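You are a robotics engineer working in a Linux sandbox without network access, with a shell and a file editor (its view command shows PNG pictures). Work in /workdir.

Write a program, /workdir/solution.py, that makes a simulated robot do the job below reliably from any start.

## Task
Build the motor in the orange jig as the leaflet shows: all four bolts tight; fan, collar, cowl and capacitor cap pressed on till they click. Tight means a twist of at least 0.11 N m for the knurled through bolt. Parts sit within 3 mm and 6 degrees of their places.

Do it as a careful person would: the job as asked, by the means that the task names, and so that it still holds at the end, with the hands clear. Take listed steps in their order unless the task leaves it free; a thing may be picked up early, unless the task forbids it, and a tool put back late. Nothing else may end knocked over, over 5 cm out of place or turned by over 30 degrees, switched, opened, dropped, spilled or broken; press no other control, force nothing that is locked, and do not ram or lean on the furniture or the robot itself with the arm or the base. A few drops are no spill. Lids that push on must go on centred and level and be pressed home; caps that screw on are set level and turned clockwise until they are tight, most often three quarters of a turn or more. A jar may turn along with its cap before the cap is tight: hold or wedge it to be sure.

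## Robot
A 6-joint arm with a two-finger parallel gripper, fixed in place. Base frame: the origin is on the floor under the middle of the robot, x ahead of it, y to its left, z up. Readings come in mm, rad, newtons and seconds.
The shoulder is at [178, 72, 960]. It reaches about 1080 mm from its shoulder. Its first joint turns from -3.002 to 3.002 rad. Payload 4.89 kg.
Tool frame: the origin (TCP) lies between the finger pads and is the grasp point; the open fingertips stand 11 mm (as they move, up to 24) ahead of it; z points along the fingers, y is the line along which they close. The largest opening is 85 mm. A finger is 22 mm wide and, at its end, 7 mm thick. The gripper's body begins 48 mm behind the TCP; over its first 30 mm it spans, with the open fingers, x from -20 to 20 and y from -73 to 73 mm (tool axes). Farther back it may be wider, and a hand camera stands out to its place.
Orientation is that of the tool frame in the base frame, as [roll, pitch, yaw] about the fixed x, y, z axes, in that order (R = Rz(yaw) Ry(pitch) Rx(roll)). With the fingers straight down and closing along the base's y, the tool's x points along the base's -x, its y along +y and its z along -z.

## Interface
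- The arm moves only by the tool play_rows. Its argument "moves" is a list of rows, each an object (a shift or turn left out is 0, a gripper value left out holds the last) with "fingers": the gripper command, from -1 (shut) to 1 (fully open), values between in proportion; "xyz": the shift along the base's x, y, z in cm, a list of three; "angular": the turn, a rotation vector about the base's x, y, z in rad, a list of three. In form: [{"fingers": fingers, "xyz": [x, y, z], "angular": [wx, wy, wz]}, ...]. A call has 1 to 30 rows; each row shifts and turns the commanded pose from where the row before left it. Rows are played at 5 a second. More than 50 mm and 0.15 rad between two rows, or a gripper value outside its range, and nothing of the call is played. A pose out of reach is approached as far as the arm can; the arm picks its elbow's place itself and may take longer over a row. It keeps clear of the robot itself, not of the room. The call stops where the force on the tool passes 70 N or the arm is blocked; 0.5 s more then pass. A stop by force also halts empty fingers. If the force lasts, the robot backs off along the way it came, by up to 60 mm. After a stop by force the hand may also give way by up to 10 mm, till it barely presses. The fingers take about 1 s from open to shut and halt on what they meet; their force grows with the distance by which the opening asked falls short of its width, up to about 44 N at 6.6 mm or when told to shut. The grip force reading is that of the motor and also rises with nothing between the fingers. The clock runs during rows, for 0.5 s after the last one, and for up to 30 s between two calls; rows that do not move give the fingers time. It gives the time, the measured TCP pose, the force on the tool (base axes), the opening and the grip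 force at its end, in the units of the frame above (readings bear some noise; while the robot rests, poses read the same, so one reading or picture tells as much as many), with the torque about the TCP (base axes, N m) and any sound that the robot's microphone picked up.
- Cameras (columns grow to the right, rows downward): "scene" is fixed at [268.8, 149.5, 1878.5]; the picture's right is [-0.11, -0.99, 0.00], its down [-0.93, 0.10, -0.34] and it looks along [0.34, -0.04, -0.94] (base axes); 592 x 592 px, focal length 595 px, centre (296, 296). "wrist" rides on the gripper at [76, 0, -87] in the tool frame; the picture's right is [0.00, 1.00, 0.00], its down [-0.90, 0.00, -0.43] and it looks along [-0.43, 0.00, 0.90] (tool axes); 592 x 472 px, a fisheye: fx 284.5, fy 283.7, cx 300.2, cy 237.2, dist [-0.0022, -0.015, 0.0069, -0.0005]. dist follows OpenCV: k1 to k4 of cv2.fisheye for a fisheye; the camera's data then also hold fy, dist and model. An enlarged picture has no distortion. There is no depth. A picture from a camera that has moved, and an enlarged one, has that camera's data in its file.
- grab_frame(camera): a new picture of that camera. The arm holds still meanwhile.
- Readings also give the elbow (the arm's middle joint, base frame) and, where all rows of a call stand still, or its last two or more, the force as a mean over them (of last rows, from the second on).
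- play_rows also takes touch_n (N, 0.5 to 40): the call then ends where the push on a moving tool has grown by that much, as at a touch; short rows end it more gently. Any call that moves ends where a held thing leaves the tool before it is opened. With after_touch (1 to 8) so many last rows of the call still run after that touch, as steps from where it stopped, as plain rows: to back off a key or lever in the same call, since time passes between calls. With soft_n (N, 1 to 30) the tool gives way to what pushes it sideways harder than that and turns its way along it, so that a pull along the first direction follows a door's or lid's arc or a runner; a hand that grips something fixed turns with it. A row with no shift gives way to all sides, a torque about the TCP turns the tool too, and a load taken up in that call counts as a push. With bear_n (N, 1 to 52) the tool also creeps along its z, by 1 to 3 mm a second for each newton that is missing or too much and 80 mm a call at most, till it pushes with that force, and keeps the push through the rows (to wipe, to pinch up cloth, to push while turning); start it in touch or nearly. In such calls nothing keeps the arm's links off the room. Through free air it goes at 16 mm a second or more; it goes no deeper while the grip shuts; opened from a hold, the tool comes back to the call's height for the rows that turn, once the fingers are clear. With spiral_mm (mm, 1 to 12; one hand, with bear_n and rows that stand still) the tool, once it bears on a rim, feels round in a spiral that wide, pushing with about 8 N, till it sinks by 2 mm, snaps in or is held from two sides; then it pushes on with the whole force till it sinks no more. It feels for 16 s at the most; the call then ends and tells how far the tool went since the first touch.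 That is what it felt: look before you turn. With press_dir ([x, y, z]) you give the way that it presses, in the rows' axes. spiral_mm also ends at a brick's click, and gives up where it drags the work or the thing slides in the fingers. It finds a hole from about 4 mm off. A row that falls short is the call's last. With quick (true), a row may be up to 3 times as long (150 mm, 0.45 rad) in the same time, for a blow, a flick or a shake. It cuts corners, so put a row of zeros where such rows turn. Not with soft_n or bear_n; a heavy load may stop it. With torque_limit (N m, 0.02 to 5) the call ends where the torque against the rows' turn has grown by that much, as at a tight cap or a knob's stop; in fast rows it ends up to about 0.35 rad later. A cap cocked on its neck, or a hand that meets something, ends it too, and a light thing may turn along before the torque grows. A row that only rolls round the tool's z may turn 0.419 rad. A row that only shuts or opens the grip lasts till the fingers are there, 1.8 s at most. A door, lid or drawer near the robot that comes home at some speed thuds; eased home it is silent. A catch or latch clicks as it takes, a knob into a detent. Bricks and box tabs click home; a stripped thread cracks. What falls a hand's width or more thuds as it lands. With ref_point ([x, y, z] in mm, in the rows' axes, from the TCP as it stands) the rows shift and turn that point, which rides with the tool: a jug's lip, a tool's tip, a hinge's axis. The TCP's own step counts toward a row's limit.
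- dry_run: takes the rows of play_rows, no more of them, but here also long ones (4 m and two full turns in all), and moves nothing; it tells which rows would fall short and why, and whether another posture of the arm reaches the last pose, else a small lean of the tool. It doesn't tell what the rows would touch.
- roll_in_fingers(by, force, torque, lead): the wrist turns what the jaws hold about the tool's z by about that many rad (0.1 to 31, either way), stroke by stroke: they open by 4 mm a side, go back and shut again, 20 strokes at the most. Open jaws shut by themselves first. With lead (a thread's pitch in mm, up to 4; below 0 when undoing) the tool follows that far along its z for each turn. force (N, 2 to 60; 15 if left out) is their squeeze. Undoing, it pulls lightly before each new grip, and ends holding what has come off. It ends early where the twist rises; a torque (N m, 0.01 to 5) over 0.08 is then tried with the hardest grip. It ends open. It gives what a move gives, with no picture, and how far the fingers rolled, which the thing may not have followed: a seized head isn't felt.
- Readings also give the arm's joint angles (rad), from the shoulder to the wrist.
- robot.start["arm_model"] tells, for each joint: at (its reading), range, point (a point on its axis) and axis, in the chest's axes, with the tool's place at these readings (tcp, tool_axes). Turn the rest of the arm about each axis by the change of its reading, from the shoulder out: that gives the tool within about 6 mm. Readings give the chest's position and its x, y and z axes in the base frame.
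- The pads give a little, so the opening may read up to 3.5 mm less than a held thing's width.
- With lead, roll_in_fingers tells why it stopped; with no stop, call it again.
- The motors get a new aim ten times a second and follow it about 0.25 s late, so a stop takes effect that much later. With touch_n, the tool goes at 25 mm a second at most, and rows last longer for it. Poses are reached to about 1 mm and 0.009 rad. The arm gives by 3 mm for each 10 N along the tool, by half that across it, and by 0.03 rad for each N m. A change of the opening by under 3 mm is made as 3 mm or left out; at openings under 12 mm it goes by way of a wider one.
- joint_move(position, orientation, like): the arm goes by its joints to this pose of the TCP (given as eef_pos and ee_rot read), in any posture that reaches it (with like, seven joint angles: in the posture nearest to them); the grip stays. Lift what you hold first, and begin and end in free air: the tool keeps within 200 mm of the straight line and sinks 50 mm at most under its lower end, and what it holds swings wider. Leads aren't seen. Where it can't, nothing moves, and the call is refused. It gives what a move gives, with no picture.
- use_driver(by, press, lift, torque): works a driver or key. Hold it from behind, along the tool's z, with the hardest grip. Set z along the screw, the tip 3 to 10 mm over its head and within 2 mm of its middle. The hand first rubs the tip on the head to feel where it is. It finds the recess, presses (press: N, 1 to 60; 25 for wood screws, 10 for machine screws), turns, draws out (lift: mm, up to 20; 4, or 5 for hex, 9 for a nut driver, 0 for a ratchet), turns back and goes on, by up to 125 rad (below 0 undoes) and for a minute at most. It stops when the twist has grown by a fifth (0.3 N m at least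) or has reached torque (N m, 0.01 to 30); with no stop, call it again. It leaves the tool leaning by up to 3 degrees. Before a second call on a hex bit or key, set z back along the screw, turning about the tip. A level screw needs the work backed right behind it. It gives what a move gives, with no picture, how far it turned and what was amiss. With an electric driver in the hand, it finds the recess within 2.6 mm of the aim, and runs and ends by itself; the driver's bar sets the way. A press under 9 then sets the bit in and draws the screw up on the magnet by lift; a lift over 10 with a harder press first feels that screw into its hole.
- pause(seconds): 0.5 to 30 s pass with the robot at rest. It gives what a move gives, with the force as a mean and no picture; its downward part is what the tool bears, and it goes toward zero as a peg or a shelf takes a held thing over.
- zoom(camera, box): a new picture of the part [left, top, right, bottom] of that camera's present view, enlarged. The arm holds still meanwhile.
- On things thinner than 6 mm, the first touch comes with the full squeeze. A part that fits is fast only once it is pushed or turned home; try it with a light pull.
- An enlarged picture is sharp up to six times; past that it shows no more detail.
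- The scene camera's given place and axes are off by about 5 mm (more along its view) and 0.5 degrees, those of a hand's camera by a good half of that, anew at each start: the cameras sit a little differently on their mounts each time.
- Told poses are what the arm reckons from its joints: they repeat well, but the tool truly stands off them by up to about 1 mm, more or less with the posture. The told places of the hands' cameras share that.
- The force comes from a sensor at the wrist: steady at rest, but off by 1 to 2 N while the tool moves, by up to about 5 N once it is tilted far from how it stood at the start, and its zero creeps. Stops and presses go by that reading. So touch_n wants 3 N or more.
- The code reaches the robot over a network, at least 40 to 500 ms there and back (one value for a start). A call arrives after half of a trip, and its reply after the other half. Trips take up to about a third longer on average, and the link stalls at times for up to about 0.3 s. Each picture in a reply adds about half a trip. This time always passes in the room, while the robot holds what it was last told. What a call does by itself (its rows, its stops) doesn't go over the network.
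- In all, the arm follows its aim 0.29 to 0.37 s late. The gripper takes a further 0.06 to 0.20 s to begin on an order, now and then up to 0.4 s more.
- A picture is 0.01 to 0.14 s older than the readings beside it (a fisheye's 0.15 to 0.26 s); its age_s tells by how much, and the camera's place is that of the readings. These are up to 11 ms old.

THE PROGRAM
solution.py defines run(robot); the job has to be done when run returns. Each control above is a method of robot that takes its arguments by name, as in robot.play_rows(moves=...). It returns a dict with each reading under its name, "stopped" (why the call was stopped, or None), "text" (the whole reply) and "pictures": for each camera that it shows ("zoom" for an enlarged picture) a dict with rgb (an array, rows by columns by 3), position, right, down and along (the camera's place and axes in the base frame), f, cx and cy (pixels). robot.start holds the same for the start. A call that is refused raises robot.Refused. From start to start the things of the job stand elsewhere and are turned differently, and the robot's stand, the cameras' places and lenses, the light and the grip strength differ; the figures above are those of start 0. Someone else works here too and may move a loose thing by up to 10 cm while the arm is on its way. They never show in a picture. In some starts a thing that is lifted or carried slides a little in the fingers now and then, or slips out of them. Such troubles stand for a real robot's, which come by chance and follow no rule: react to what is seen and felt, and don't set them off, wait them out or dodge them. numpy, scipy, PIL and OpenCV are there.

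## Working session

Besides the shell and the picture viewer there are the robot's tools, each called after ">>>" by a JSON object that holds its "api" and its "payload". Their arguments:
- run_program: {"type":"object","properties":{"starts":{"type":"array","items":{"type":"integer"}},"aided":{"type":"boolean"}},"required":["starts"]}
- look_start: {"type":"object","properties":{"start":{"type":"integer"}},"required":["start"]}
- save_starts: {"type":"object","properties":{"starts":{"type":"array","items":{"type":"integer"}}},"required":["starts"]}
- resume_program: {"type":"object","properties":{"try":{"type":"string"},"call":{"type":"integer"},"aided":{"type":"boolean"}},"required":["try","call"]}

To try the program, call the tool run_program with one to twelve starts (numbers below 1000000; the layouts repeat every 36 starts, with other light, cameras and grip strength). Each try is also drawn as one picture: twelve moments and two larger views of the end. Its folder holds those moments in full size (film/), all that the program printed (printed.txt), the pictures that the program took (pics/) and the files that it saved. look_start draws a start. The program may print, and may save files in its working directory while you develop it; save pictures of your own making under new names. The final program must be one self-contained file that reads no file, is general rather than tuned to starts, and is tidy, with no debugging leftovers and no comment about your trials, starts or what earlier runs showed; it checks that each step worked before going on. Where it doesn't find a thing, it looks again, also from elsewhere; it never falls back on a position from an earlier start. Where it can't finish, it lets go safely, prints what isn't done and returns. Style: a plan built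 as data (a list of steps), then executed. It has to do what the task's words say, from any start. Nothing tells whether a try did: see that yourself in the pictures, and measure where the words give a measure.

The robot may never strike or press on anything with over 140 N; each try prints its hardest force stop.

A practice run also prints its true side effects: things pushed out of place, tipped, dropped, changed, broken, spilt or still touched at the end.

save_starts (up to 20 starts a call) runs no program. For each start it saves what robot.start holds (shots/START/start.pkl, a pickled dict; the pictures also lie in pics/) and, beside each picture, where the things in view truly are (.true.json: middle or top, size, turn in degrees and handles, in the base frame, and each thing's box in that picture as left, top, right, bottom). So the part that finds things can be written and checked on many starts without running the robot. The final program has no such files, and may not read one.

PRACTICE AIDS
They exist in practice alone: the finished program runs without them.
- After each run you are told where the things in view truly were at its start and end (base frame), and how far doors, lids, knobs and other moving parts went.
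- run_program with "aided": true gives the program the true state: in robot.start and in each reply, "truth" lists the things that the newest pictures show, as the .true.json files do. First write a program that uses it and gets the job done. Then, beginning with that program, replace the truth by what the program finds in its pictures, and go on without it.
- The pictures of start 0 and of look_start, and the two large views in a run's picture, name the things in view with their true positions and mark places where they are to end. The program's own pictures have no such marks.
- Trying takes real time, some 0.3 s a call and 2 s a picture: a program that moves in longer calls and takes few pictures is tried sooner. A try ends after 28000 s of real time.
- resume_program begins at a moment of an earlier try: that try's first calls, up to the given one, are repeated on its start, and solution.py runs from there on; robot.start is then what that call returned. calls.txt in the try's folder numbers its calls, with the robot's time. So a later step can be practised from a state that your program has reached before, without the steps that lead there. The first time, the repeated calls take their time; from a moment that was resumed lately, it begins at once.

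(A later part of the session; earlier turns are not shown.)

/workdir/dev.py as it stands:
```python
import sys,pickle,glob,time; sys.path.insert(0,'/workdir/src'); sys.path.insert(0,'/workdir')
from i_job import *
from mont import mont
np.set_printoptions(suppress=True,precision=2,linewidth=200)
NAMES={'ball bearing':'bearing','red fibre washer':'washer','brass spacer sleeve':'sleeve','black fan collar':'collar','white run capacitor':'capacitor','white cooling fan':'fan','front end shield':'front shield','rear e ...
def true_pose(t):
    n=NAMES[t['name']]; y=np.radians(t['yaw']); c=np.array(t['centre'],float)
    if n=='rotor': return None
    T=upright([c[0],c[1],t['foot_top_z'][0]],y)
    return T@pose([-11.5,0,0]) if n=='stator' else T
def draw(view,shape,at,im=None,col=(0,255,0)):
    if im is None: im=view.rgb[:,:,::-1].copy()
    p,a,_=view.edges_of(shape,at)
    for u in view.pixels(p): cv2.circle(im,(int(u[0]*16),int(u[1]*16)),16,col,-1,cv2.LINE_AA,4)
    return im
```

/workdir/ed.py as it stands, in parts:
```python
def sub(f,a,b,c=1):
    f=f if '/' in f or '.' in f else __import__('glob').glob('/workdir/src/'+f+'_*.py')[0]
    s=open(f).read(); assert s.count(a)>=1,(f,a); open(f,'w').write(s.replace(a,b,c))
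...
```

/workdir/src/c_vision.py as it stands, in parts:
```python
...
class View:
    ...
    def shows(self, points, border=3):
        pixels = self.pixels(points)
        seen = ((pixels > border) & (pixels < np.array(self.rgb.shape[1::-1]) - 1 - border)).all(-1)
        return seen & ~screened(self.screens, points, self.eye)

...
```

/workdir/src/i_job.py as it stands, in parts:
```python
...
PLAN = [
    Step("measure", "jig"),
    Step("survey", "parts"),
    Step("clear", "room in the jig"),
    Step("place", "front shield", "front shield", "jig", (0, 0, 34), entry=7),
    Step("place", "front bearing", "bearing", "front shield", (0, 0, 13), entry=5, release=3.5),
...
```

```bash
cd /workdir && cat src/e_finder.py src/f_eye.py
```

```text
from d_bench import *  # dev

# ---------------------------------------------------------------- recognising things in pictures

FLAT, PROPPED = False, True


def on_its_side(shape, place, bearing):
    """The pose of a toppled thing whose thickest part rests on this place."""
    along, radius, slope, _ = shape.toppled
    axes = turn(bearing * UP) @ turn([0, QUARTER - slope, 0])
    return pose(place + radius * UP - along * axes[:, 2], axes)


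def freedom(shape, at, propped):
    """How far, and along which axes, a fit may move a resting thing; a propped one may lie higher and aslant."""
    rise, lean = (4, 0.1) if propped else (0.3, 0.002)
    if lean_of(at) < 0.8:
        return (5, 5, rise, lean, lean, 0.1 if shape.period else 1e-4), np.eye(3)
    along = unit(at[:3, 2] * [1, 1, 0])
    return (5, 5, rise if propped else 0.03, 1e-4, lean if propped else 3e-4, 0.1), np.c_[along, np.cross(UP, along), UP]


def best_fit(views, shape, guesses, propped):
    return max((fit(views, shape, guess, *freedom(shape, guess, propped)) for guess in guesses), key=lambda item: item[1])


def examine(view, shape, place, lying, propped=FLAT):
    """The pose of such a thing about this place that best explains the picture, and how well it does."""
    if lying:
        guesses = [on_its_side(shape, place, bearing) for bearing in np.arange(0, 2 * np.pi, 5 / shape.height)]
    else:
        guesses = [upright(place, yaw) for yaw in np.arange(0, shape.period or 1e-3, 4 / shape.radius)]
    return best_fit([view], shape, search([view], shape, guesses, 7 if lying else 3 + shape.radius / 15, keep=3), propped)


def prop_up(views, shape, at):
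    """The pose of a lying thing that may rest on others, from pictures taken from several sides."""
    pivot, axes = apply(at, [0, 0, shape.toppled[0]]), freedom(shape, at, PROPPED)[1]
    guesses = [nudged(at, np.array([0, 0, rise, 0, slope, 0]), pivot, axes)
               for rise in range(-15, 35, 5) for slope in np.arange(-3, 4) * 0.1]
    return best_fit(views, shape, search(views, shape, guesses, 8, keep=4), PROPPED)


def jig_in(view, levels):
    """The jig's pose, with its foot between these levels, and how well that explains the picture."""
    shape, found = SHAPES["jig"], [(np.eye(4), 0.0)]
    for _, place in view.spots(shape.colours, np.mean(levels), 4, 3):
        ray = (view.eye - place) / (view.eye - place)[2]
        guesses = [upright(place + (z - place[2]) * ray, yaw)
                   for z in np.arange(*levels, 12 * view.grain(place)) for yaw in np.arange(0, QUARTER, 0.1)]
        found += [fit([view], shape, guess, (8, 8, 20, 0.002, 0.002, 0.1))
                  for guess in search([view], shape, guesses, 20, keep=3)]
    return max(found, key=lambda item: item[1])


def leaflet_in(views, frame):
    """The pose of the leaflet behind the jig: its white margin against the table."""
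    margin = np.vstack([line((3, -200, 5), (3, 200, 5), 30)]
                       + [line((6, y, 10), (45, y, 72), 10) for y in (-205, 205)])[:, :3]
    outside = np.vstack([line((-9, -200, 0), (-9, 200, 0), 30)]
                        + [line((6, y, 10), (45, y, 72), 10) for y in (-222, 222)])[:, :3]
    shifts, best = grid((120, 250), 5, frame[:3, :2].T)[:, None], (0.0, None)
    for yaw in np.arange(-0.24, 0.25, 0.03):
        guess, scores = frame @ upright([240, 0, 0], yaw), 0
        for view in views:
            white, table = (sample(view.colour(name), view.pixels(apply(guess, points) + shifts))
                            for name, points in (("pale", margin), ("not grey", outside)))
            scores = scores + (white * table).mean(1)
        if scores.max() > best[0]:
            best = scores.max(), shifted(guess, shifts[scores.argmax(), 0])
    return best[1] if best[0] > 0.3 else None
from e_finder import *  # dev

# ---------------------------------------------------------------- the hand's camera


class Eye:
    """Takes enlarged pictures with the wrist camera."""

    def __init__(self, arm):
        self.arm = arm
        picture = arm.robot.start["pictures"]["wrist"]
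        self.mount = inverse(arm.tool) @ told_pose(picture)
        self.f, self.centre = picture["f"], np.array([picture["cx"], picture["cy"]])
        self.size = np.array(picture["rgb"].shape[1::-1])

    def look(self, point, radius, screens=()):
        """A picture of what lies within the radius of this point."""
        camera = self.arm.tool @ self.mount
        x, y, z = apply(inverse(camera), point)
        middle = self.centre + self.f * np.arctan2(np.hypot(x, y), z) * unit(np.array([x, y]))
        half = np.clip(self.f * np.arctan(radius / np.linalg.norm([x, y, z])), 40, self.size[1] / 2 - 1)
        middle = np.clip(middle, half, self.size - half)
        reply = self.arm.robot.zoom(camera="wrist", box=[int(v) for v in (*(middle - half), *(middle + half))])
        fingers = (self.arm.tool, finger_solids(self.arm.opening))
        return View(reply["pictures"]["zoom"], camera, [fingers, *screens])

    def viewpoint(self, point, height, heading, slant, tilt):
        """The tool pose from which the camera, this high above the point, sees it at this heading and slant."""
        axes = hand_axes(heading, tilt)
        camera = point + height * (UP - np.tan(slant) * level(heading))
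        return pose(camera - axes @ self.mount[:3, 3], axes)
```

```bash
cd /workdir && cat src/g_hands.py
```

```text
from f_eye import *  # dev

# ---------------------------------------------------------------- handling

# The pitches and offsets of grasps, the handiest first.
END_STYLES = [(0, 0), (0.25, 0), (-0.25, 0), (0, 4.5), (0, -4.5), (0.5, 0), (-0.5, 0), (0.25, 4), (-0.25, -4),
              (0.75, 0), (-0.75, 0)]
SIDE_STYLES = [(0.785, 0), (0.6, 0), (0.95, 0), (1.2, 0), (1.5, 0), (-1.2, 0), (-0.95, 0), (-0.7, 0)]
PRESS_FORCES = (13, 21, 29, 37, 45, 52)
TURNS = np.arange(24) * np.pi / 12


def alike(shape, at):
    """The poses in which the shape looks as it does in this one."""
    return [at @ upright([0, 0, 0], yaw) for yaw in (np.arange(0, 6.28, shape.period) if shape.period else TURNS)]


def likeliest(misses):
    """Where to try for a hole next, after these places were tried in vain."""
    aims = grid(4, 0.33)
    odds = np.exp(-np.linalg.norm(aims, axis=1))
    for miss in misses:
        odds *= 1 - 0.9 * np.exp(-(np.linalg.norm(aims - miss, axis=1) / 1.2) ** 2)
    return aims[odds.argmax()]


class Hands:
    """Takes, carries and sets down the things on the bench."""

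    def __init__(self, arm, eye, bench):
        self.arm, self.eye, self.bench = arm, eye, bench
        self.held = self.grasp = self.in_hand = self.home = self.gripped = None

    # -- moving

    def within_reach(self, tool):
        inward = -unit((tool[:3, 3] - self.arm.shoulder) * [1, 1, 0])
        return next((near for near in (shifted(tool, d * inward) for d in range(0, 300, 4)) if self.arm.reaches(near)), tool)

    def lowest(self, way, balls, gap):
        """For each pose of the way, the least height of the tool that leaves this gap."""
        swept, others = carried(balls, way), self.bench.others(self.held)
        low = gap - self.bench.headroom(swept)
        high = low + 384

        def free(lift):
            return self.bench.room(swept + lift[:, None, None] * [0, 0, 1, 0], others, gap) >= gap

        high = np.where(free(low), low, high)
        for _ in range(6):
            middle = (low + high) / 2
            clear = free(middle)
            low, high = np.where(clear, low, middle), np.where(clear, middle, high)
        return high + [step[2, 3] for step in way]

    def travel(self, goal, opening=None):
        """Goes to the goal clear of everything. A part is carried low, and round things rather than over them."""
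        arm = self.arm
        balls = hand_balls(max(arm.opening, opening or 0), tip_ahead(min(arm.opening, opening or FULL_OPENING)))
        across = (goal[:3, 3] - arm.place) * [1, 1, 0]
        swing = np.linalg.norm(turn_vector(goal[:3, :3] @ arm.tool[:3, :3].T))
        straight = arm.way(goal, int(max(np.linalg.norm(across) / 18, 6 * swing, 2)))
        if self.held is None:
            height = max(self.lowest(straight, balls, 20).max(), arm.place[2], goal[2, 3])
            route = [self.within_reach(shifted(step, (height - step[2, 3]) * UP)) for step in straight]
        else:
            hull = apply(self.in_hand, self.held.shape.hull())
            balls = np.vstack([balls, np.c_[hull, np.zeros(len(hull))]])
            bulges = np.linalg.norm(across) * np.array([0, 0.15, -0.15, 0.3, -0.3, 0.5, -0.5])
            route = min((self.carry_route(straight, balls, bulge * unit(np.cross(UP, across))) for bulge in bulges),
                        key=lambda option: option[0])[1]
        arm.follow([route[:1], route[1:], [goal]], step=25 if self.held else 45, opening=opening)

    def carry_route(self, straight, balls, bulge):
        """The way, bent sideways by the bulge and following the heights of the things below: (cost, poses)."""
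        way = [shifted(step, np.sin(s) * bulge) for step, s in zip(straight, np.linspace(0, np.pi, len(straight)))]
        least = self.lowest(way, balls, 14)
        apart = np.abs(np.subtract.outer(*[np.arange(len(way))] * 2))
        heights = (least - 45 * np.maximum(apart - 1, 0)).max(1)
        way = [shifted(step, (height - step[2, 3]) * UP) for step, height in zip(way, heights)]
        route = [self.within_reach(step) for step in way]
        places = np.array([step[:3, 3] for step in route])
        astray = np.linalg.norm(places - [step[:3, 3] for step in way], axis=1) + 50 * ~self.bench.spans(places, 50)
        lengths = np.linalg.norm(np.gradient(places[:, :2], axis=0), axis=1)
        return (lengths * (self.bench.headroom(carried(balls, route)) + 20 + 10 * astray)).sum(), route

    def rise(self, by):
        self.arm.follow([[self.within_reach(shifted(self.arm.tool, by * UP))]], step=15)

    # -- looking

    def look_at(self, thing, margin):
        reach = max(thing.shape.radius, thing.shape.height / 2)
        return self.eye.look(thing.middle, reach + margin, self.bench.screens(thing, self.held))

    def locate(self, thing, span, propped=FLAT):
        """Measures afresh where a resting thing is; tells whether it was found within the span."""
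        view, shape = self.look_at(thing, span + 6), thing.shape
        at, share = best_fit([view], shape, search([view], shape, [thing.at], span), FLAT)
        if propped and share < 0.8:
            raised = search([view], shape, [shifted(thing.at, z * UP) for z in range(-2, 16, 2)], span, keep=3)
            other, better = best_fit([view], shape, raised, PROPPED)
            if better > share + 0.1:
                at, share = other, better
        self.seen("locate", view, thing, at, share)  # dev
        thing.astray = share < (0.4 if shape.slender else 0.47)
        if not thing.astray:
            thing.at = at
        return not thing.astray

    def in_sight(self, thing):
        """Whether most of the thing can be seen from where the camera is."""
        eye, points = (self.arm.tool @ self.eye.mount)[:3, 3], thing.shape.edges[:, :3]
        screens = [(self.arm.tool, finger_solids(self.arm.opening)), *self.bench.screens(thing)]
        return screened(screens, apply(thing.at, points), eye).mean() < 0.4

    def check_hold(self, doubtful=False):
        """Measures afresh how the part sits in the fingers, in which it may have slid or turned. A picture tells
        little of how far off a slender part is, so short of doubt that is taken to slide downward only."""
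        thing, tool, shape = self.held, self.arm.tool, self.held.shape
        if abs(self.arm.opening - self.gripped) > 2.5:
            raise Trouble(f"the {thing.kind} has slipped in the fingers")
        earlier, thing.at = thing.at, tool @ self.in_hand
        view, axes = self.look_at(thing, 12), tool[:3, :3]
        at, share = fit([view], shape, thing.at, (0.3, 0.6, 0.15, 0.003, 0.002, 0.01), axes, (5, 3, 2))
        if share < 0.8:
            pads, best = apply(tool, [0, 0, tip_ahead(self.gripped) - 5]), share + 0.12
            lever = np.linalg.norm(apply(at, shape.edges[:, :3]) - pads, axis=1).max()
            guesses = [nudged(at, np.array([0, 0, 0, 0, tilt, 0]), pads, axes)
                       for tilt in np.linspace(-0.2, 0.2, 2 * int(0.13 * lever) + 3)]
            guesses += [at @ upright([0, 0, 0], twist) for twist in np.arange(-12, 13) * 0.03 if shape.period]
            if shape.slender and not doubtful and share > 0.35:
                ways, play = unit(UP + thing.at[:3, :3] @ earlier[2, :3])[None], 0.5
            else:
                ways, play = axes[:, [0, 2]].T, 2.0
            for guess in search([view], shape, guesses, 10, ways, keep=4):
                slid, better = fit([view], shape, guess, play * np.array([1, 1, 1, 0.008, 0.02, 0.02]), axes)
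                self.seen("hold-loose", view, thing, slid, better)  # dev
                if better - 0.5 * lean_of(inverse(thing.at) @ slid) > best:
                    at, share, best = slid, better, better
        self.seen("hold", view, thing, at, share)  # dev
        if share < 0.25:
            raise Trouble(f"the {thing.kind} is not seen in the fingers")
        thing.at, self.in_hand = at, inverse(tool) @ at
        return view

    def drift(self, view, mark):
        """The shift by which a fixed thing seems off its place in this picture, from the arm's present posture."""
        view.screens = view.screens[:1] + self.bench.screens(mark)
        at, share = fit([view], mark.shape, mark.at, (1, 1, 0.2, 0.002, 0.002, 0.005), reaches=(6, 3, 2))
        self.seen("mark", view, mark, at, share)  # dev
        return at @ inverse(mark.at) if share > 0.5 else np.eye(4)

    # -- choosing a grasp

    def grasps(self, thing, pitch, aside):
        if thing.lying:
            return [Grasp(azimuth, pitch, *grip) for grip in SIDE_GRIPS[thing.kind] for azimuth in TURNS]
        width, height = END_GRIPS[thing.kind]
        height = max(height, self.bench.table + HEADROOM + 0.1 - thing.at[2, 3])
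        return [Grasp(azimuth, pitch, width, height, aside=aside) for azimuth in (TURNS[::12] if thing.kind == "stator" else TURNS)]

    def merit(self, grasp, at, others):
        """How good the grasp is with the part at this pose; below zero if it won't do."""
        tool = at @ grasp.hand
        if tilt_of(tool) > 1.2 or not self.arm.reaches(shifted(tool, 15 * UP)):
            return -1.0
        balls = carried(grasp.balls, [backed(tool, back) for back in (0, 15, 40, 80, 115)])
        gap = self.bench.room(balls, others, 6).min()
        if gap < 0.7 or self.bench.headroom(balls).min() < HEADROOM:
            return -1.0
        return gap + 9 - 3 * tilt_of(tool) - 0.2 * abs(grasp.aside) - 0.6 * abs(self.arm.roll(tool))

    def choose_grasp(self, thing, seats, release, others=None, suits=lambda grasp: True):
        """The best grasp that has room both where the part is and `release` over one of the seats, with that seat."""
        others, best = self.bench.others(thing) if others is None else others, (0, None, None)
        for style in SIDE_STYLES if thing.lying else END_STYLES:
            options = [(self.merit(grasp, thing.at, others), grasp) for grasp in self.grasps(thing, *style) if suits(grasp)]
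            for here, grasp in sorted(options, key=lambda option: -option[0])[:5 if thing.shape.period else 2]:
                if here > 0:
                    there = [self.merit(grasp, shifted(seat, release * UP), others) for seat in seats]
                    worth = here + max(there) - (4 if thing.lying and grasp.width < 10 else 0)
                    if max(there) > 0 and worth > best[0]:
                        best = worth, grasp, seats[np.argmax(there)]
            if best[0] > 24:
                break
        return best[1:]

    # -- taking and putting

    def standoff(self, thing, grasp):
        """How far back along its axis the tool is clear of the part."""
        tool = thing.at @ grasp.hand
        top = apply(thing.at, thing.shape.hull())[:, 2].max()
        return (top - carried(grasp.balls, [tool])[0, :, 2].min() + 8) / -tool[2, 2]

    def straddle(self, thing, grasp):
        """Brings the open fingers down on both sides of the part."""
        arm, back = self.arm, min(self.standoff(thing, grasp), 70)
        self.travel(self.within_reach(backed(thing.at @ grasp.hand, back + 45)), grasp.opening)
        if not self.locate(thing, 10):
            raise Trouble(f"the {thing.kind} is not where it was")
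        arm.move(self.within_reach(backed(thing.at @ grasp.hand, back)), step=25)
        if self.in_sight(thing) and not self.locate(thing, 3):
            raise Trouble(f"the {thing.kind} is not where it was")
        tool = thing.at @ grasp.hand
        snug = grasp.opening - grasp.width < 3
        for aside in (0, 0.6, -0.6, 0, 1.2, -1.2) if snug else (0, 0):
            start = shifted(backed(tool, back), aside * tool[:3, 1])
            arm.trim(start, 0.35 if snug else 0.7)
            touched = arm.feel((tool[2, 3] - arm.place[2]) / tool[2, 2] * tool[:3, 2], 7, 5)
            if not touched or arm.place[2] < tool[2, 3] + 2:
                return
            arm.move(start, step=10)
        thing.astray = True
        raise Trouble(f"the fingers met something beside the {thing.kind}")

    def take(self, thing, grasp):
        arm = self.arm
        self.straddle(thing, grasp)
        if thing.middle[2] < self.bench.table + 3:
            arm.feel(-4 * UP, 3, 1)
        arm.set_opening(0)
        if abs(arm.opening - grasp.width + 1) > 3:
            arm.set_opening(grasp.opening)
            thing.astray = True
            raise Trouble(f"the fingers missed the {thing.kind}")
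        self.held, self.grasp, self.home, self.gripped = thing, grasp, thing.at, arm.opening
        miss = inverse(arm.tool) @ thing.at @ grasp.hand
        self.in_hand = pose(miss[:3, 3] * [1, 0, 1], turn(turn_vector(miss[:3, :3]) * [0, 1, 0])) @ inverse(grasp.hand)
        self.rise(thing.socket + 14)
        self.check_hold()

    def over(self, seat, height):
        """The tool pose that holds the part this high over its seat."""
        return shifted(seat, height * UP) @ inverse(self.in_hand)

    def above(self, seat):
        """How high the held part is over its seat."""
        return (self.arm.tool @ self.in_hand)[2, 3] - seat[2, 3]

    def lower(self, seat, entry, release, mark=None):
        """Carries the part over its seat and lowers it to `release` or less, feeling for the way in below `entry`.
        `mark` is a thing that the seat belongs to and that is to be seen from there."""
        arm, misses = self.arm, []
        self.travel(self.over(seat, entry + 14))
        view = self.check_hold()
        if mark:
            seat = self.drift(view, mark) @ seat
        for attempt in range(14):
            start = shifted(self.over(seat, entry + 6), likeliest(misses))
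            arm.move(start, step=12)
            arm.trim(start)
            arm.feel(-(entry + 8.5) * UP, 8 if self.grasp.width > 39 else 6, 3)
            self.note("lowered", self.above(seat), (arm.tool @ self.in_hand - seat)[:2, 3], arm.force)  # dev
            if self.above(seat) > release and attempt % 3 == 0:
                self.check_hold(doubtful=attempt > 3)
            if self.above(seat) <= release:
                return
            misses.append((arm.tool @ self.in_hand - seat)[:3, 3] * [1, 1, 0])
            arm.shift((entry + 6 - self.above(seat)) * UP, 10)
        raise Trouble(f"the {self.held.kind} does not go in")

    def let_go(self, seat):
        thing, self.held = self.held, None
        self.arm.set_opening(self.grasp.opening)
        thing.at = seat
        self.arm.follow([[self.within_reach(backed(self.arm.tool, min(self.standoff(thing, self.grasp), 70) + 25))]], step=15)

    def press(self, thing, seat):
        """Pushes on the part's top with the fingertips, harder and harder, until it clicks."""
        arm, others, clicks = self.arm, self.bench.others(thing), self.arm.clicks
        grasp = max((Grasp(azimuth, 0, 2, thing.shape.height) for azimuth in TURNS),
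                    key=lambda grasp: self.merit(grasp, seat, others))
        start = backed(seat @ grasp.hand, 18)
        self.travel(start, grasp.opening)
        arm.trim(start)
        arm.feel(-21 * UP, 5, 3)
        self.note("touched", arm.place[2] - start[2, 3] + 18)  # dev
        for force in PRESS_FORCES:
            if arm.clicks > clicks or arm.place[2] > start[2, 3] - 10:
                break
            arm.play([row()] * 4, bear_n=force)
            self.note("pressed", force, arm.place[2] - start[2, 3] + 18, arm.force)  # dev
        arm.shift(20 * UP, 10)
        self.rise(25)

    def withdraw(self):
        """After a trouble: puts back what is still held, and lifts the hand clear."""
        arm, thing = self.arm, self.held
        if thing:
            arm.rest(1.0)
            thing.at, thing.astray = arm.tool @ self.in_hand, True
            if arm.opening > max(self.gripped - 6, 4):
                self.rise(20)
                self.lower(self.home, thing.socket + 30, max(thing.socket - 15, 0) or 45)
                self.let_go(self.home)
            else:
                self.held = None
                arm.set_opening(self.grasp.opening)
        self.rise(max(self.bench.table + 200 - arm.place[2], 30))
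```

```bash
cd /workdir && cat src/h_scout.py src/i_job.py
```

```text
from g_hands import *  # dev

# ---------------------------------------------------------------- looking for things

SOUGHT = ["rack", "rear shield", "front shield", "stator", "cowl", "fan", "capacitor", "rotor", "bearing", "bearing",
          "washer", "sleeve", "cap", "collar"]
STATIONS = [(150, -135), (150, 135), (150, 400), (-90, 400), (-90, 135), (-90, -135), (-90, -400), (150, -400)]
# Each further round of looking comes from another side and asks less of a match.
ROUNDS = [(0.0, 0.66), (0.9, 0.58), (-0.9, 0.5), (2.2, 0.47)]
# Heading, slant and tilt of the views of the jig from which the camera's mount is measured.
MOUNT_VIEWS = [(0, 0.3, 0), (1.5, 0.3, 0), (-1.5, 0.3, 0), (0, 0.75, 0.45), (0, -0.15, -0.45), (0, -0.05, 0), (1, 0.7, 0.4)]
REST_HEIGHT, BOLT_SOCKET, ROTOR_SOCKET, RACK_FLOOR = 14.0, 36.0, 48.0, 4.0


def find_jig(arm, eye):
    """The jig's rough pose, with x away from the robot."""
    start, scene = arm.tool, arm.robot.start["pictures"]["scene"]
    levels = (start[2, 3] - 450, start[2, 3] - 100)
    for swing in (0, 0.7, -0.7, 1.4, -1.4):
        if swing:
            arm.move(shifted(upright([0, 0, 0], swing) @ start, 100 * UP))
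            scene = arm.robot.grab_frame(camera="scene")["pictures"]["scene"]
        at, share = jig_in(View(scene, told_pose(scene)), levels)
        if share < 0.7:
            at, share = jig_in(eye.look(apply(arm.tool @ eye.mount, [0, 0, 300]), 600), levels)
        if share > 0.6:
            bearing = np.arctan2(*(at[:3, 3] - arm.shoulder)[1::-1])
            return upright(at[:3, 3], bearing + wrap(yaw_of(at) - bearing, QUARTER))
    raise Trouble("the jig is not to be seen")


class Scout:
    """Finds out where the things on the bench are."""

    def __init__(self, hands):
        self.hands, self.arm, self.eye, self.bench = hands, hands.arm, hands.eye, hands.bench

    def go_and_see(self, point, height, heading):
        """Moves the camera this high over the table, to where it sees the point as steeply as the arm allows."""
        point = np.array([point[0], point[1], self.bench.table])
        outward = np.arctan2(*(point - self.arm.shoulder)[1::-1])
        tools = [self.eye.viewpoint(point, height, outward + share * wrap(heading - outward), slant, tilt)
                 for slant, tilt in ((0.2, 0), (0.35, 0), (0.45, 0.15), (0.6, 0.3), (0.75, 0.45), (0.9, 0.6))
                 for share in (1, 0.5)]
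        balls = hand_balls(FULL_OPENING, tip_ahead(FULL_OPENING))
        free = [tool for tool in tools if self.arm.reaches(tool) and self.hands.lowest([tool], balls, 20)[0] <= tool[2, 3]]
        if free or height > 450:
            self.hands.travel(free[0] if free else self.hands.within_reach(tools[-1]), FULL_OPENING)
        else:
            self.go_and_see(point, height + 60, heading)

    def measure_jig(self):
        """Finds the jig exactly, and with it the table's height and the true mount of the camera."""
        bench, jig = self.bench, self.bench.one("jig")
        self.go_and_see(jig.middle, 390, yaw_of(jig.at))
        at, share = jig_in(self.eye.look(jig.middle, 160), (bench.table - 70, bench.table + 70))
        if share < 0.4:
            raise Trouble("the jig is not where it seemed to be")
        at = upright(at[:3, 3], yaw_of(jig.at) + wrap(yaw_of(at) - yaw_of(jig.at), QUARTER))
        middle, views = apply(at, [0, 0, 20]), []
        for heading, slant, tilt in MOUNT_VIEWS:
            tool = self.eye.viewpoint(middle, 260 * np.cos(slant), yaw_of(at) + heading, slant, tilt)
            self.hands.travel(self.hands.within_reach(tool))
            views.append(self.eye.look(middle, 100))
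        fix, at, share = calibrate(views, jig.shape, at)
        self.hands.note("calibrated", fix[:3, 3], at[:3, 3], share)  # dev
        if share < 0.6:
            raise Trouble("the views of the jig do not agree")
        self.eye.mount = self.eye.mount @ fix
        jig.at, bench.frame, bench.table = at, at, at[2, 3]

    def candidates(self, view, kind):
        """Free places that look like such a thing in this picture, likeliest first: (place, lying)."""
        shape, bench, found = SHAPES[kind], self.bench, []
        postures = [(0.0, False)] * (kind not in ("rotor", "bolt")) + [(0.0, True)] * bool(shape.toppled)
        for foot, lying in postures + [(REST_HEIGHT, False)] * (kind == "washer"):
            colours = shape.toppled[3] if lying else shape.colours
            size = max(outer for _, _, outer, _ in colours)
            spots = view.spots(colours, bench.table + foot, np.clip(size / 18, 1, 3), 25)
            free = [(score, place) for score, place in spots if score > 0.3 and bench.spans(place)
                    and view.shows(place[None] + colours[0][0] * UP, 12)[0]
                    and bench.room(np.r_[place + colours[0][0] * UP, 1][None], bench.things, 1) > 0]
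            for _, place in free[:2 if lying and kind != "bolt" else 4]:
                at, share = examine(view, shape, place, lying, kind == "rotor")
                found.append((share, at))
        return [at for share, at in sorted(found, key=lambda item: -item[0])[:3] if share > 0.33]

    def scan(self, point, height, heading, sought, sure):
        """Looks round the point for the sought things, and moves those it recognises to the bench."""
        bench = self.bench
        self.go_and_see(point, height, heading)
        wide = self.eye.look(np.array([point[0], point[1], bench.table]), 0.72 * height)
        for thing in list(sought):
            wide.screens, best = wide.screens[:1] + bench.screens(), (sure, None)
            for thing.at in self.candidates(wide, thing.kind):
                close = self.hands.look_at(thing, 30 if thing.kind == "washer" else 10)
                guesses = search([close], thing.shape, [thing.at], 3)
                at, share = best_fit([close], thing.shape, guesses, thing.kind == "rotor")
                self.hands.seen("scan", close, thing, at, share)  # dev
                share += 0.12 * thing.lying
                if share > best[0] and close.edges_of(thing.shape, at)[2] > 0.55:
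                    best = share, at, close
                if best[0] > 0.8:
                    break
            if best[1] is not None:
                sought.remove(thing)
                self.enter(thing, *best[1:])
        return wide

    def enter(self, thing, at, view):
        """Puts a thing that was found on the bench, with what belongs to it."""
        bench = self.bench
        thing.at, thing.astray, thing.socket, thing.loose = at, False, 0.0, thing.kind != "rack"
        bench.things.append(thing)
        if thing.kind == "rack":
            for slot in RACK_SLOTS:
                bench.add("bolt", at @ pose([*slot, RACK_FLOOR]), True, BOLT_SOCKET)
        if thing.kind == "washer" and at[2, 3] > bench.table + REST_HEIGHT / 2:
            bench.things = bench.others(*bench.all("rest"))
            view.screens = view.screens[:1] + bench.screens()
            rest, share = examine(view, SHAPES["rest"], at[:3, 3] - REST_HEIGHT * UP, False)
            self.hands.seen("rest", view, Thing("rest", rest), rest, share)  # dev
            bench.add("rest", rest, False)

    def sweep(self, sought):
        """Goes over the whole table until the sought things and the leaflet are found."""
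        bench, views = self.bench, []
        for turned, sure in ROUNDS:
            for station in STATIONS:
                if not sought and bench.all("leaflet"):
                    return
                view = self.scan(apply(bench.frame, [*station, 0]), 390, yaw_of(bench.frame) + turned, sought, sure)
                views = views[-1:] + [view]
                if len(views) > 1 and not bench.all("leaflet"):
                    leaflet = leaflet_in(views, bench.frame)
                    if leaflet is not None:
                        bench.add("leaflet", leaflet, False)
        if sought:
            raise Trouble("not to be seen: " + ", ".join(thing.kind for thing in sought))

    def survey(self):
        self.bench.things = self.bench.all("jig")
        self.sweep([Thing(kind, None) for kind in SOUGHT])
        self.size_up(self.bench.one("rotor"))

    def size_up(self, thing):
        """Measures a lying thing from several sides, since it may rest on others."""
        views, bearing = [], np.arctan2(*(thing.middle - self.arm.shoulder)[1::-1])
        for turned in (0.0, 1.1, -1.1):
            self.go_and_see(thing.middle + 35 * level(bearing + turned + np.pi), 230, bearing + turned)
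            views.append(self.hands.look_at(thing, 20))
        at, share = prop_up(views, thing.shape, thing.at)
        along, radius, slope, _ = thing.shape.toppled
        place = apply(at, [0, 0, along])
        if place[2] < self.bench.table + radius + 2 and abs(at[2, 2] - slope) < 0.03:
            flat = on_its_side(thing.shape, np.r_[place[:2], self.bench.table], np.arctan2(at[1, 2], at[0, 2]))
            at, share = best_fit(views, thing.shape, [flat], FLAT)
        for view in views: self.hands.seen("size", view, thing, at, share)  # dev
        thing.at = at

    def find_again(self, thing, seat=None):
        """Looks for a part that is astray: on its seat, round where it was last known, then everywhere."""
        bench, last = self.bench, thing.at
        bearing = np.arctan2(*(thing.middle - self.arm.shoulder)[1::-1])
        for expected in (seat, self.hands.home if thing.socket else None):
            if expected is not None and np.linalg.norm((expected - last)[:2, 3]) < 25:
                thing.at = expected
                self.go_and_see(thing.middle, thing.middle[2] - bench.table + 260, bearing)
                if self.hands.locate(thing, 4, PROPPED):
                    return
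        bench.things.remove(thing)
        sought = [thing]
        try:
            for turned, sure in ROUNDS[:3]:
                if sought:
                    self.scan(apply(last, [0, 0, thing.shape.height / 2]), 330, bearing + turned, sought, sure)
            self.sweep(sought)
        finally:
            if sought:
                thing.at = last
                bench.things.append(thing)
        if thing.lying:
            self.size_up(thing)
from h_scout import *  # dev

# ---------------------------------------------------------------- the plan


@dataclass
class Step:
    """action: the method of Job that does it. A part's seat lies at `offset`, turned by `yaw`, in the frame of the
    step named by `on`. It can first meet something `entry` over its seat, and may be let go `release` over it."""
    action: str
    name: str
    kind: str = ""
    on: str = ""
    offset: tuple = (0, 0, 0)
    entry: float = 0.0
    release: float = 2.0
    yaw: float = 0.0
    mark: str = ""


PLAN = [
    Step("measure", "jig"),
    Step("survey", "parts"),
    Step("clear", "room in the jig"),
    Step("place", "front shield", "front shield", "jig", (0, 0, 34), entry=7),
    Step("place", "front bearing", "bearing", "front shield", (0, 0, 13), entry=5, release=3.5),
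    Step("place", "stator", "stator", "front shield", (0, 0, 8), entry=8, yaw=-QUARTER),
    Step("stand", "rotor upright in the rack", "rotor"),
    Step("place", "rotor", "rotor", "front shield", (0, 0, -27), entry=56, release=20, mark="stator"),
    Step("place", "sleeve", "sleeve", "rotor", (0, 0, 88), entry=70, release=14),
    Step("place", "rear bearing", "bearing", "rotor", (0, 0, 107), entry=51, release=6),
    Step("place", "washer", "washer", "rotor", (0, 0, 116), entry=42, release=6),
    Step("place", "rear shield", "rear shield", "stator", (0, 0, 68), entry=55),
    *(Step("place", f"bolt {k + 1}", "bolt", "rear shield", (*hole, -69.2), entry=78, release=20, mark="rear shield")
      for k, hole in enumerate(BOLT_HOLES)),
    *(Step("tighten", f"bolt {k} tight", on=f"bolt {k}") for k in (1, 3, 2, 4)),
    Step("press", "fan", "fan", "rear shield", (0, 0, 22.8), entry=32, release=5),
    Step("press", "collar", "collar", "rear shield", (0, 0, 45), entry=11, release=5),
    Step("press", "cowl", "cowl", "rear shield", (0, 0, 2.8), entry=52, release=6),
    Step("place", "capacitor", "capacitor", "stator", (*CUP, 9), entry=25, release=8),
    Step("press", "capacitor cap", "cap", "capacitor", (0, 0, 42.5), entry=13, release=8),
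    Step("leave", "hands clear"),
]
TRIES = 7
# A bolt: where its tip ends up against the rear shield, the grip that clears the shaft, the twist (N m), the pitch.
BOLT_TIGHT, BOLT_GRIP, BOLT_TWIST, BOLT_PITCH = -72.4, (14.8, 87), 0.18, 0.8


class Job:
    """Carries out the steps of the plan; each can be tried again after a trouble."""

    def __init__(self, robot):
        self.arm = Arm(robot)
        self.eye = Eye(self.arm)
        self.bench = self.hands = self.scout = self.seat = None
        self.parts = {}

    def do(self, step):
        """Tries the step until it has worked; returns whether it did."""
        self.seat = None
        for attempt in range(TRIES):
            try:
                if attempt:
                    self.recover(step)
                getattr(self, step.action)(step)
                return True
            except (Trouble, self.arm.robot.Refused) as trouble:
                print(f"{step.name}: {trouble}")
        return False

    def recover(self, step):
        if self.hands:
            self.hands.withdraw()
            for thing in [thing for thing in self.bench.things if thing.astray]:
                self.scout.find_again(thing, self.seat if thing is self.parts.get(step.name) else None)

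    def give_up(self):
        """Puts down what is held and lifts the hand clear, as far as that can be done."""
        for _ in range(3 if self.hands else 0):
            try:
                return self.hands.withdraw()
            except (Trouble, self.arm.robot.Refused) as trouble:
                print(f"letting go: {trouble}")

    # -- getting ready

    def measure(self, step):
        self.bench = Bench(find_jig(self.arm, self.eye))
        self.hands = Hands(self.arm, self.eye, self.bench)
        self.scout = Scout(self.hands)
        self.scout.measure_jig()
        self.parts[step.name] = self.bench.one("jig")

    def survey(self, step):
        self.scout.survey()

    def clear(self, step):
        """The rotor may lie where the motor is to stand."""
        rotor = self.bench.one("rotor")
        if np.abs(apply(inverse(self.bench.frame) @ rotor.at, rotor.shape.hull())[:, :2]).max(1).min() < 75:
            self.stand(step)

    def stand(self, step):
        """Stands the rotor in the rack's hole, long end up, where it can be taken from above."""
        hands, rotor, rack = self.hands, self.bench.one("rotor"), self.bench.one("rack")
        if not rotor.lying:
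            return
        self.scout.go_and_see(rack.at[:3, 3], 230, yaw_of(self.bench.frame))
        hands.locate(rack, 4)
        rack.astray, self.parts[step.name] = False, rotor
        seats = alike(rotor.shape, rack.at @ pose([0, 0, RACK_FLOOR]))
        self.bring(rotor, seats, ROTOR_SOCKET, 25, lambda grasp: grasp.width > 40 and 0 < grasp.pitch < 1, rack)
        hands.let_go(self.seat)
        if not hands.locate(rotor, 3):
            raise Trouble("the rotor does not stand in the rack")
        rotor.socket = ROTOR_SOCKET

    # -- moving parts

    def open_places(self, thing):
        """Poses on free parts of the table, from which the part is easy to take."""
        bench, spots = self.bench, apply(self.bench.frame, grid((180, 450), 30))
        spots = spots[bench.spans(spots, 85) & (np.abs(np.linalg.norm((spots - self.arm.shoulder)[:, :2], axis=1) - 600) < 170)]
        room = bench.room(np.c_[spots, np.zeros(len(spots))][:, None], bench.others(thing), 130)
        spots = spots[np.argsort(np.linalg.norm(spots - thing.middle, axis=1) - 6 * room)[:3]]
        if thing.kind in ("rotor", "bolt"):
            outward = [np.arctan2(*(spot - self.arm.shoulder)[1::-1]) for spot in spots]
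            return [on_its_side(thing.shape, spot, bearing + turned)
                    for spot, bearing in zip(spots, outward) for turned in TURNS[3:22]]
        return [upright(spot, yaw) for spot in spots for yaw in TURNS]

    def set_aside(self, thing):
        """Moves a part to an open place; returns whether there was a way to take it."""
        grasp, place = self.hands.choose_grasp(thing, self.open_places(thing), 1.0)
        if grasp:
            self.hands.take(thing, grasp)
            self.hands.lower(place, 0.0, 6.0)
            self.hands.let_go(place)
            thing.socket = 0.0
            if not self.hands.locate(thing, 10):
                raise Trouble(f"the {thing.kind} did not stay where it was put")
        return bool(grasp)

    def bring(self, thing, seats, entry, release, suits=lambda grasp: True, mark=None):
        """Takes the part and lowers it onto one of the seats; first moves it, or what hems it in, if need be."""
        hands, bench = self.hands, self.bench
        neighbours = [other for other in bench.others(thing) if other.loose and not other.socket
                      and np.linalg.norm(other.middle - thing.middle) < 170]
        movable = [thing] * (not thing.socket) + sorted(neighbours, key=lambda other: np.linalg.norm(other.middle - thing.middle))
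        while True:
            grasp, seat = hands.choose_grasp(thing, seats, release, suits=suits)
            if grasp:
                break
            moved = next((other for other in movable if self.set_aside(other)), None)
            if moved is None:
                raise Trouble(f"there is no room to take the {thing.kind}")
            movable.remove(moved)
        self.seat = seat
        hands.note("grasp", thing.kind, grasp.pitch, grasp.aside, grasp.width)  # dev
        hands.take(thing, grasp)
        hands.lower(seat, entry, release, mark)

    # -- assembling

    def part_and_seats(self, step):
        if step.name not in self.parts:
            free = [thing for thing in self.bench.all(step.kind) if thing.loose]
            self.parts[step.name] = min(free, key=lambda thing: np.linalg.norm(thing.middle - self.bench.frame[:3, 3]))
        thing = self.parts[step.name]
        return thing, alike(thing.shape, self.parts[step.on].at @ upright(step.offset, step.yaw))

    @staticmethod
    def sits(thing, seat, proud=0.0):
        """Whether the part was last seen on this seat, or no more than `proud` over it."""
        x, y, z = (thing.at - seat)[:3, 3]
        turned = wrap(yaw_of(thing.at) - yaw_of(seat), thing.shape.period) if thing.shape.period else 0.0
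        slack = 3.0 if thing.shape.slender else 1.6
        return np.hypot(x, y) < 2.4 and -slack < z < slack + proud and lean_of(thing.at) < 0.07 and abs(turned) < 0.07

    def accept(self, thing, seat):
        """Checks that the part sits on its seat, and notes where exactly."""
        if not self.sits(thing, seat):
            self.hands.note("askew", (thing.at - seat)[:3, 3], lean_of(thing.at))  # dev
            raise Trouble(f"the {thing.kind} does not sit right")
        yaw = yaw_of(seat) + (wrap(yaw_of(thing.at) - yaw_of(seat), thing.shape.period) if thing.shape.period else 0.0)
        thing.at, thing.loose = upright(np.r_[thing.middle[:2], seat[2, 3]], yaw), False

    def put_on(self, thing, seats, step):
        self.bring(thing, seats, step.entry, step.release, mark=self.parts.get(step.mark))
        self.hands.let_go(self.seat)
        thing.socket = step.entry
        if not self.hands.locate(thing, 3, PROPPED):
            raise Trouble(f"the {thing.kind} is not on its seat")

    def place(self, step):
        thing, seats = self.part_and_seats(step)
        if thing.kind == "rotor":
            self.stand(step)
        if not self.sits(thing, seats[0]):
            self.put_on(thing, seats, step)
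        self.accept(thing, seats[0])

    def tighten(self, step):
        """Rolls the bolt's head between the fingers until the twist is reached with the head down on the shield."""
        arm, hands, bolt = self.arm, self.hands, self.parts[step.on]
        tight = self.parts["rear shield"].at[2, 3] + BOLT_TIGHT
        bolt.at = upright(bolt.at[:3, 3], np.arctan2(*(bolt.middle - arm.shoulder)[1::-1]))
        hands.straddle(bolt, Grasp(0.0, 0.0, *BOLT_GRIP))
        for _ in range(4):
            reply = arm.note(arm.robot.roll_in_fingers(by=31, force=15, torque=BOLT_TWIST, lead=BOLT_PITCH))
            if reply["stopped"]:
                break
        hands.rise(40)
        if "torque asked" not in (reply["stopped"] or ""):
            raise Trouble("the bolt does not come tight")
        bolt.at = shifted(bolt.at, (tight - bolt.at[2, 3]) * UP)
        if not hands.locate(bolt, 2, PROPPED) or bolt.at[2, 3] > tight + 1.6:
            raise Trouble("the bolt's head is not down on the shield")

    def press(self, step):
        """Puts the part on, and presses it until it has clicked."""
        arm, hands = self.arm, self.hands
        thing, seats = self.part_and_seats(step)
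        clicks = sum(earlier.action == "press" for earlier in PLAN[:PLAN.index(step) + 1])
        if arm.clicks < clicks:
            self.put_on(thing, seats, step)
            if not self.sits(thing, seats[0], step.release):
                raise Trouble(f"the {thing.kind} does not sit right")
        if arm.clicks < clicks:
            hands.press(thing, self.seat)
        if arm.clicks < clicks:
            raise Trouble(f"the {thing.kind} does not click")
        thing.at = self.seat
        hands.locate(thing, 3, PROPPED)
        hands.note("FINAL", (thing.at - self.seat)[:3, 3])  # dev
        thing.at, thing.loose, thing.astray = self.seat, False, False

    def leave(self, step):
        self.hands.rise(80)


def run(robot):
    job = Job(robot)
    for done, step in enumerate(PLAN):
        print_step(job, step)  # dev
        if not job.do(step):
            job.give_up()
            print("Not done: " + ", ".join(step.name for step in PLAN[done:]))
            return
    print("The motor is built.")
```

```bash
cd /workdir && cat devsol.py devrun.py sm.sh ed.py
```

```text
import os,sys; os.environ['OPENBLAS_NUM_THREADS']='1'; sys.path.insert(0,'/workdir')
from devrun import run
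"""dev harness: counts calls, keeps overlays, logs"""
import os,pickle,time,sys,builtins,traceback
from dev import *
import i_job
cv2.setNumThreads(1)
def log(*a):
    with open('log.txt','a') as f: builtins.print(*[np.round(x,2) if isinstance(x,(float,np.floating)) else x for x in a],file=f)
class Counted:
    def __init__(self,robot,n=0): self.r=robot; self.n=n; self.start=robot.start; self.truth=[]
    def __getattr__(self,name):
        f=getattr(self.r,name)
        if not callable(f) or isinstance(f,type): return f
        def call(**k):
            self.n+=1; out=f(**k)
            if out.get('truth'): self.truth=out['truth']
            if name not in('zoom','grab_frame'):
                odd={a:b for a,b in out.items() if a not in ('pictures','text','truth','clock','eef_pos','ee_rot','wrist_torque','grasp_force','joint angles','elbow','chest position','chest axes','stopped','wrist_force','width','mean force') and 'allow' not in a}
                log('      #%d %.0fs %s %s'%(self.n,out['clock'],name[:5],{a:b for a,b in k.items() if a!='moves'} or ''),np.round(out['eef_pos'],1),'F',out['wrist_force'],'w',out['width'],odd or '',(out['stopped'] or '')[:70])
            return out
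        return call
def true_error(truth,thing,at):
    mid=apply(at,[11.5*(thing.kind=='stator'),0,thing.shape.height/2])
    c=[t for t in truth if NAMES.get(t['name'])==thing.kind]
    if not c: return ''
    t=min(c,key=lambda t:np.linalg.norm(mid-t['centre']))
    return 'ERR %s tilt %s'%((mid-t['centre']).round(1),t.get('tilt'))
def seen(self,what,view,thing,at,share):
    n=self.arm.robot.n
    log(f'   #{n} {what} {thing.kind}: moved',at[:3,3]-thing.at[:3,3],np.degrees(turn_vector(at[:3,:3]@thing.at[:3,:3].T)).round(1),'share %.2f'%share,'at',(at[:3,3]-self.bench.table*UP).round(1),true_error(self.arm.robot.truth,thing,at) if what!='hold-loose' else '')
    if what!='hold-loose' and (what!='scan' or share>.45): cv2.imwrite(f'o_{n:03d}_{what}_{thing.kind.replace(" ","_")}_{id(view)%97}.jpg',draw(view,thing.shape,at),[1,88])
    if what in('hold','locate','size') and share<.62:
        os.makedirs('v',exist_ok=True)
        pickle.dump((cv2.imencode('.png',view.rgb)[1],view.f,view.centre,view.camera,view.screens,thing.kind,thing.at,at,self.arm.tool),open(f'v/{n:03d}_{what}.pkl','wb'))
def loadview(path):
    png,f,c,cam,scr,kind,at0,at,tool=pickle.load(open(path,'rb'))
    return View(dict(rgb=cv2.imdecode(png,1),f=f,cx=c[0]+.5,cy=c[1]+.5),cam,scr),kind,at0,at,tool
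Hands.seen=seen
Hands.note=lambda self,*a: log('  ',*a)
T0=time.time()
def print_step(job,step):
    log(f'== {step.name} at call {job.arm.robot.n}, clock {job.arm.reply["clock"]}, real {time.time()-T0:.0f}, cpu {time.process_time():.0f}')
    r=job.arm.robot; job.arm.robot=None
    os.makedirs('j',exist_ok=True); pickle.dump((job,r.n),open(f'j/{step.name.replace(" ","_")}.pkl','wb')); job.arm.robot=r
i_job.print_step=print_step
def both(*a): log('!!',*a); builtins.print(*a)
i_job.print=both
def run(robot): i_job.run(Counted(robot))
#!/bin/bash
# sm.sh RUN : troubles and progress of each try of a batch
for d in $(ls -d /workdir/runs/$1_start* | sort -V); do echo "--- $(basename $d): $(grep '^==' $d/log.txt | tail -1 | cut -c4-)"; awk '/^ *#[0-9]+ /{match($0,/#[0-9]+/); n=substr($0,RSTART,RLENGTH)} /^!!/{print "  " n " " substr($0,4,110)}' $d/log.txt | uniq -f1 -c | sed 's/^ *//' ; done
def sub(f,a,b,c=1):
    f=f if '/' in f or '.' in f else __import__('glob').glob('/workdir/src/'+f+'_*.py')[0]
    s=open(f).read(); assert s.count(a)>=1,(f,a); open(f,'w').write(s.replace(a,b,c))
def between(f,a,b,new):
    f=f if '/' in f or '.' in f else __import__('glob').glob('/workdir/src/'+f+'_*.py')[0]
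    s=open(f).read(); i=s.index(a); j=s.index(b,i) if b else len(s); open(f,'w').write(s[:i]+new+s[j:])
```

```bash
cd /workdir && free -m && nproc && df -h /workdir | tail -1 && du -sh runs && ls runs | tail -5 && python3 -c "
import devrun
print('ok')" && cat > build.py <<'E'
"""Concatenates src/*.py into one self-contained file."""
import glob,re,sys
out=[open('/workdir/src/head.txt').read().rstrip('\n')]
for f in sorted(glob.glob('/workdir/src/[a-z]_*.py')):
    lines=[l for l in open(f).read().split('\n') if not l.rstrip().endswith('# dev')]
    out.append('\n'.join(lines).strip('\n'))
text=out[0]+'\n'+'\n\n\n'.join(out[1:])+'\n'
open(sys.argv[1] if len(sys.argv)>1 else '/workdir/solution.py','w').write(text)
E
cat > src/head.txt <<'E'
"""Builds the fan motor in the orange jig, as the leaflet shows.

The hand's camera finds every thing by its colours and measures it by fitting a model of its edges. PLAN lists the
steps; each checks its own outcome, and is tried again, with a new search for its part, if that is not right.
"""
E
python3 build.py /tmp/sol.py && python3 -c "
import sys; sys.path.insert(0,'/tmp'); import sol; print(len(sol.PLAN))"; cat runs/027_start0/printed.txt | head -30
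```

```text
               total        used        free      shared  buff/cache   available
Mem:            3984         333        3569          13         303        3651
Swap:              0           0           0
2
/dev/vda        252G  2.2G   80G   3% /
364M	runs
028_start2
028_start4
028_start5
028_start6
028_start7
ok
26
bolt 2 tight: the bolt does not come tight
capacitor: the capacitor does not sit right
capacitor: the capacitor does not sit right
capacitor: the capacitor does not sit right
capacitor: the capacitor does not sit right
capacitor: the capacitor does not sit right
capacitor: the capacitor does not sit right
capacitor: the capacitor does not sit right
Not done: capacitor, capacitor cap, hands clear
```

```bash
cd /workdir && ./sm.sh 028; ls runs/028_start2 | head; cp devsol.py solution.py
```

```text
--- 028_start1: 
--- 028_start2: 
--- 028_start4: 
--- 028_start5: 
--- 028_start6: 
--- 028_start7: 
calls.txt
film
film.png
pics
printed.txt
solution.pygrep: /workdir/runs/028_start1/log.txt: No such file or directory
awk: fatal: cannot open file `/workdir/runs/028_start1/log.txt' for reading: No such file or directory
grep: /workdir/runs/028_start2/log.txt: No such file or directory
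awk: fatal: cannot open file `/workdir/runs/028_start2/log.txt' for reading: No such file or directory
grep: /workdir/runs/028_start4/log.txt: No such file or directory
awk: fatal: cannot open file `/workdir/runs/028_start4/log.txt' for reading: No such file or directory
grep: /workdir/runs/028_start5/log.txt: No such file or directory
awk: fatal: cannot open file `/workdir/runs/028_start5/log.txt' for reading: No such file or directory
grep: /workdir/runs/028_start6/log.txt: No such file or directory
awk: fatal: cannot open file `/workdir/runs/028_start6/log.txt' for reading: No such file or directory
grep: /workdir/runs/028_start7/log.txt: No such file or directory
awk: fatal: cannot open file `/workdir/runs/028_start7/log.txt' for reading: No such file or directory
```

```bash
cd /workdir && python3 -c "
from ed import *
sub('b','self.slender = self.height > 3.5 * self.radius and bool(toppled)','self.slender = self.height > 6 * self.radius')
import devrun
print([k for k,s in devrun.SHAPES.items() if s.slender])"; (while true; do free -m | awk '/Mem/{print strftime("%T"),$3}' >> /tmp/mem.log; sleep 60; done) >/dev/null 2>&1 &
```

```text
['rotor', 'bolt']
```

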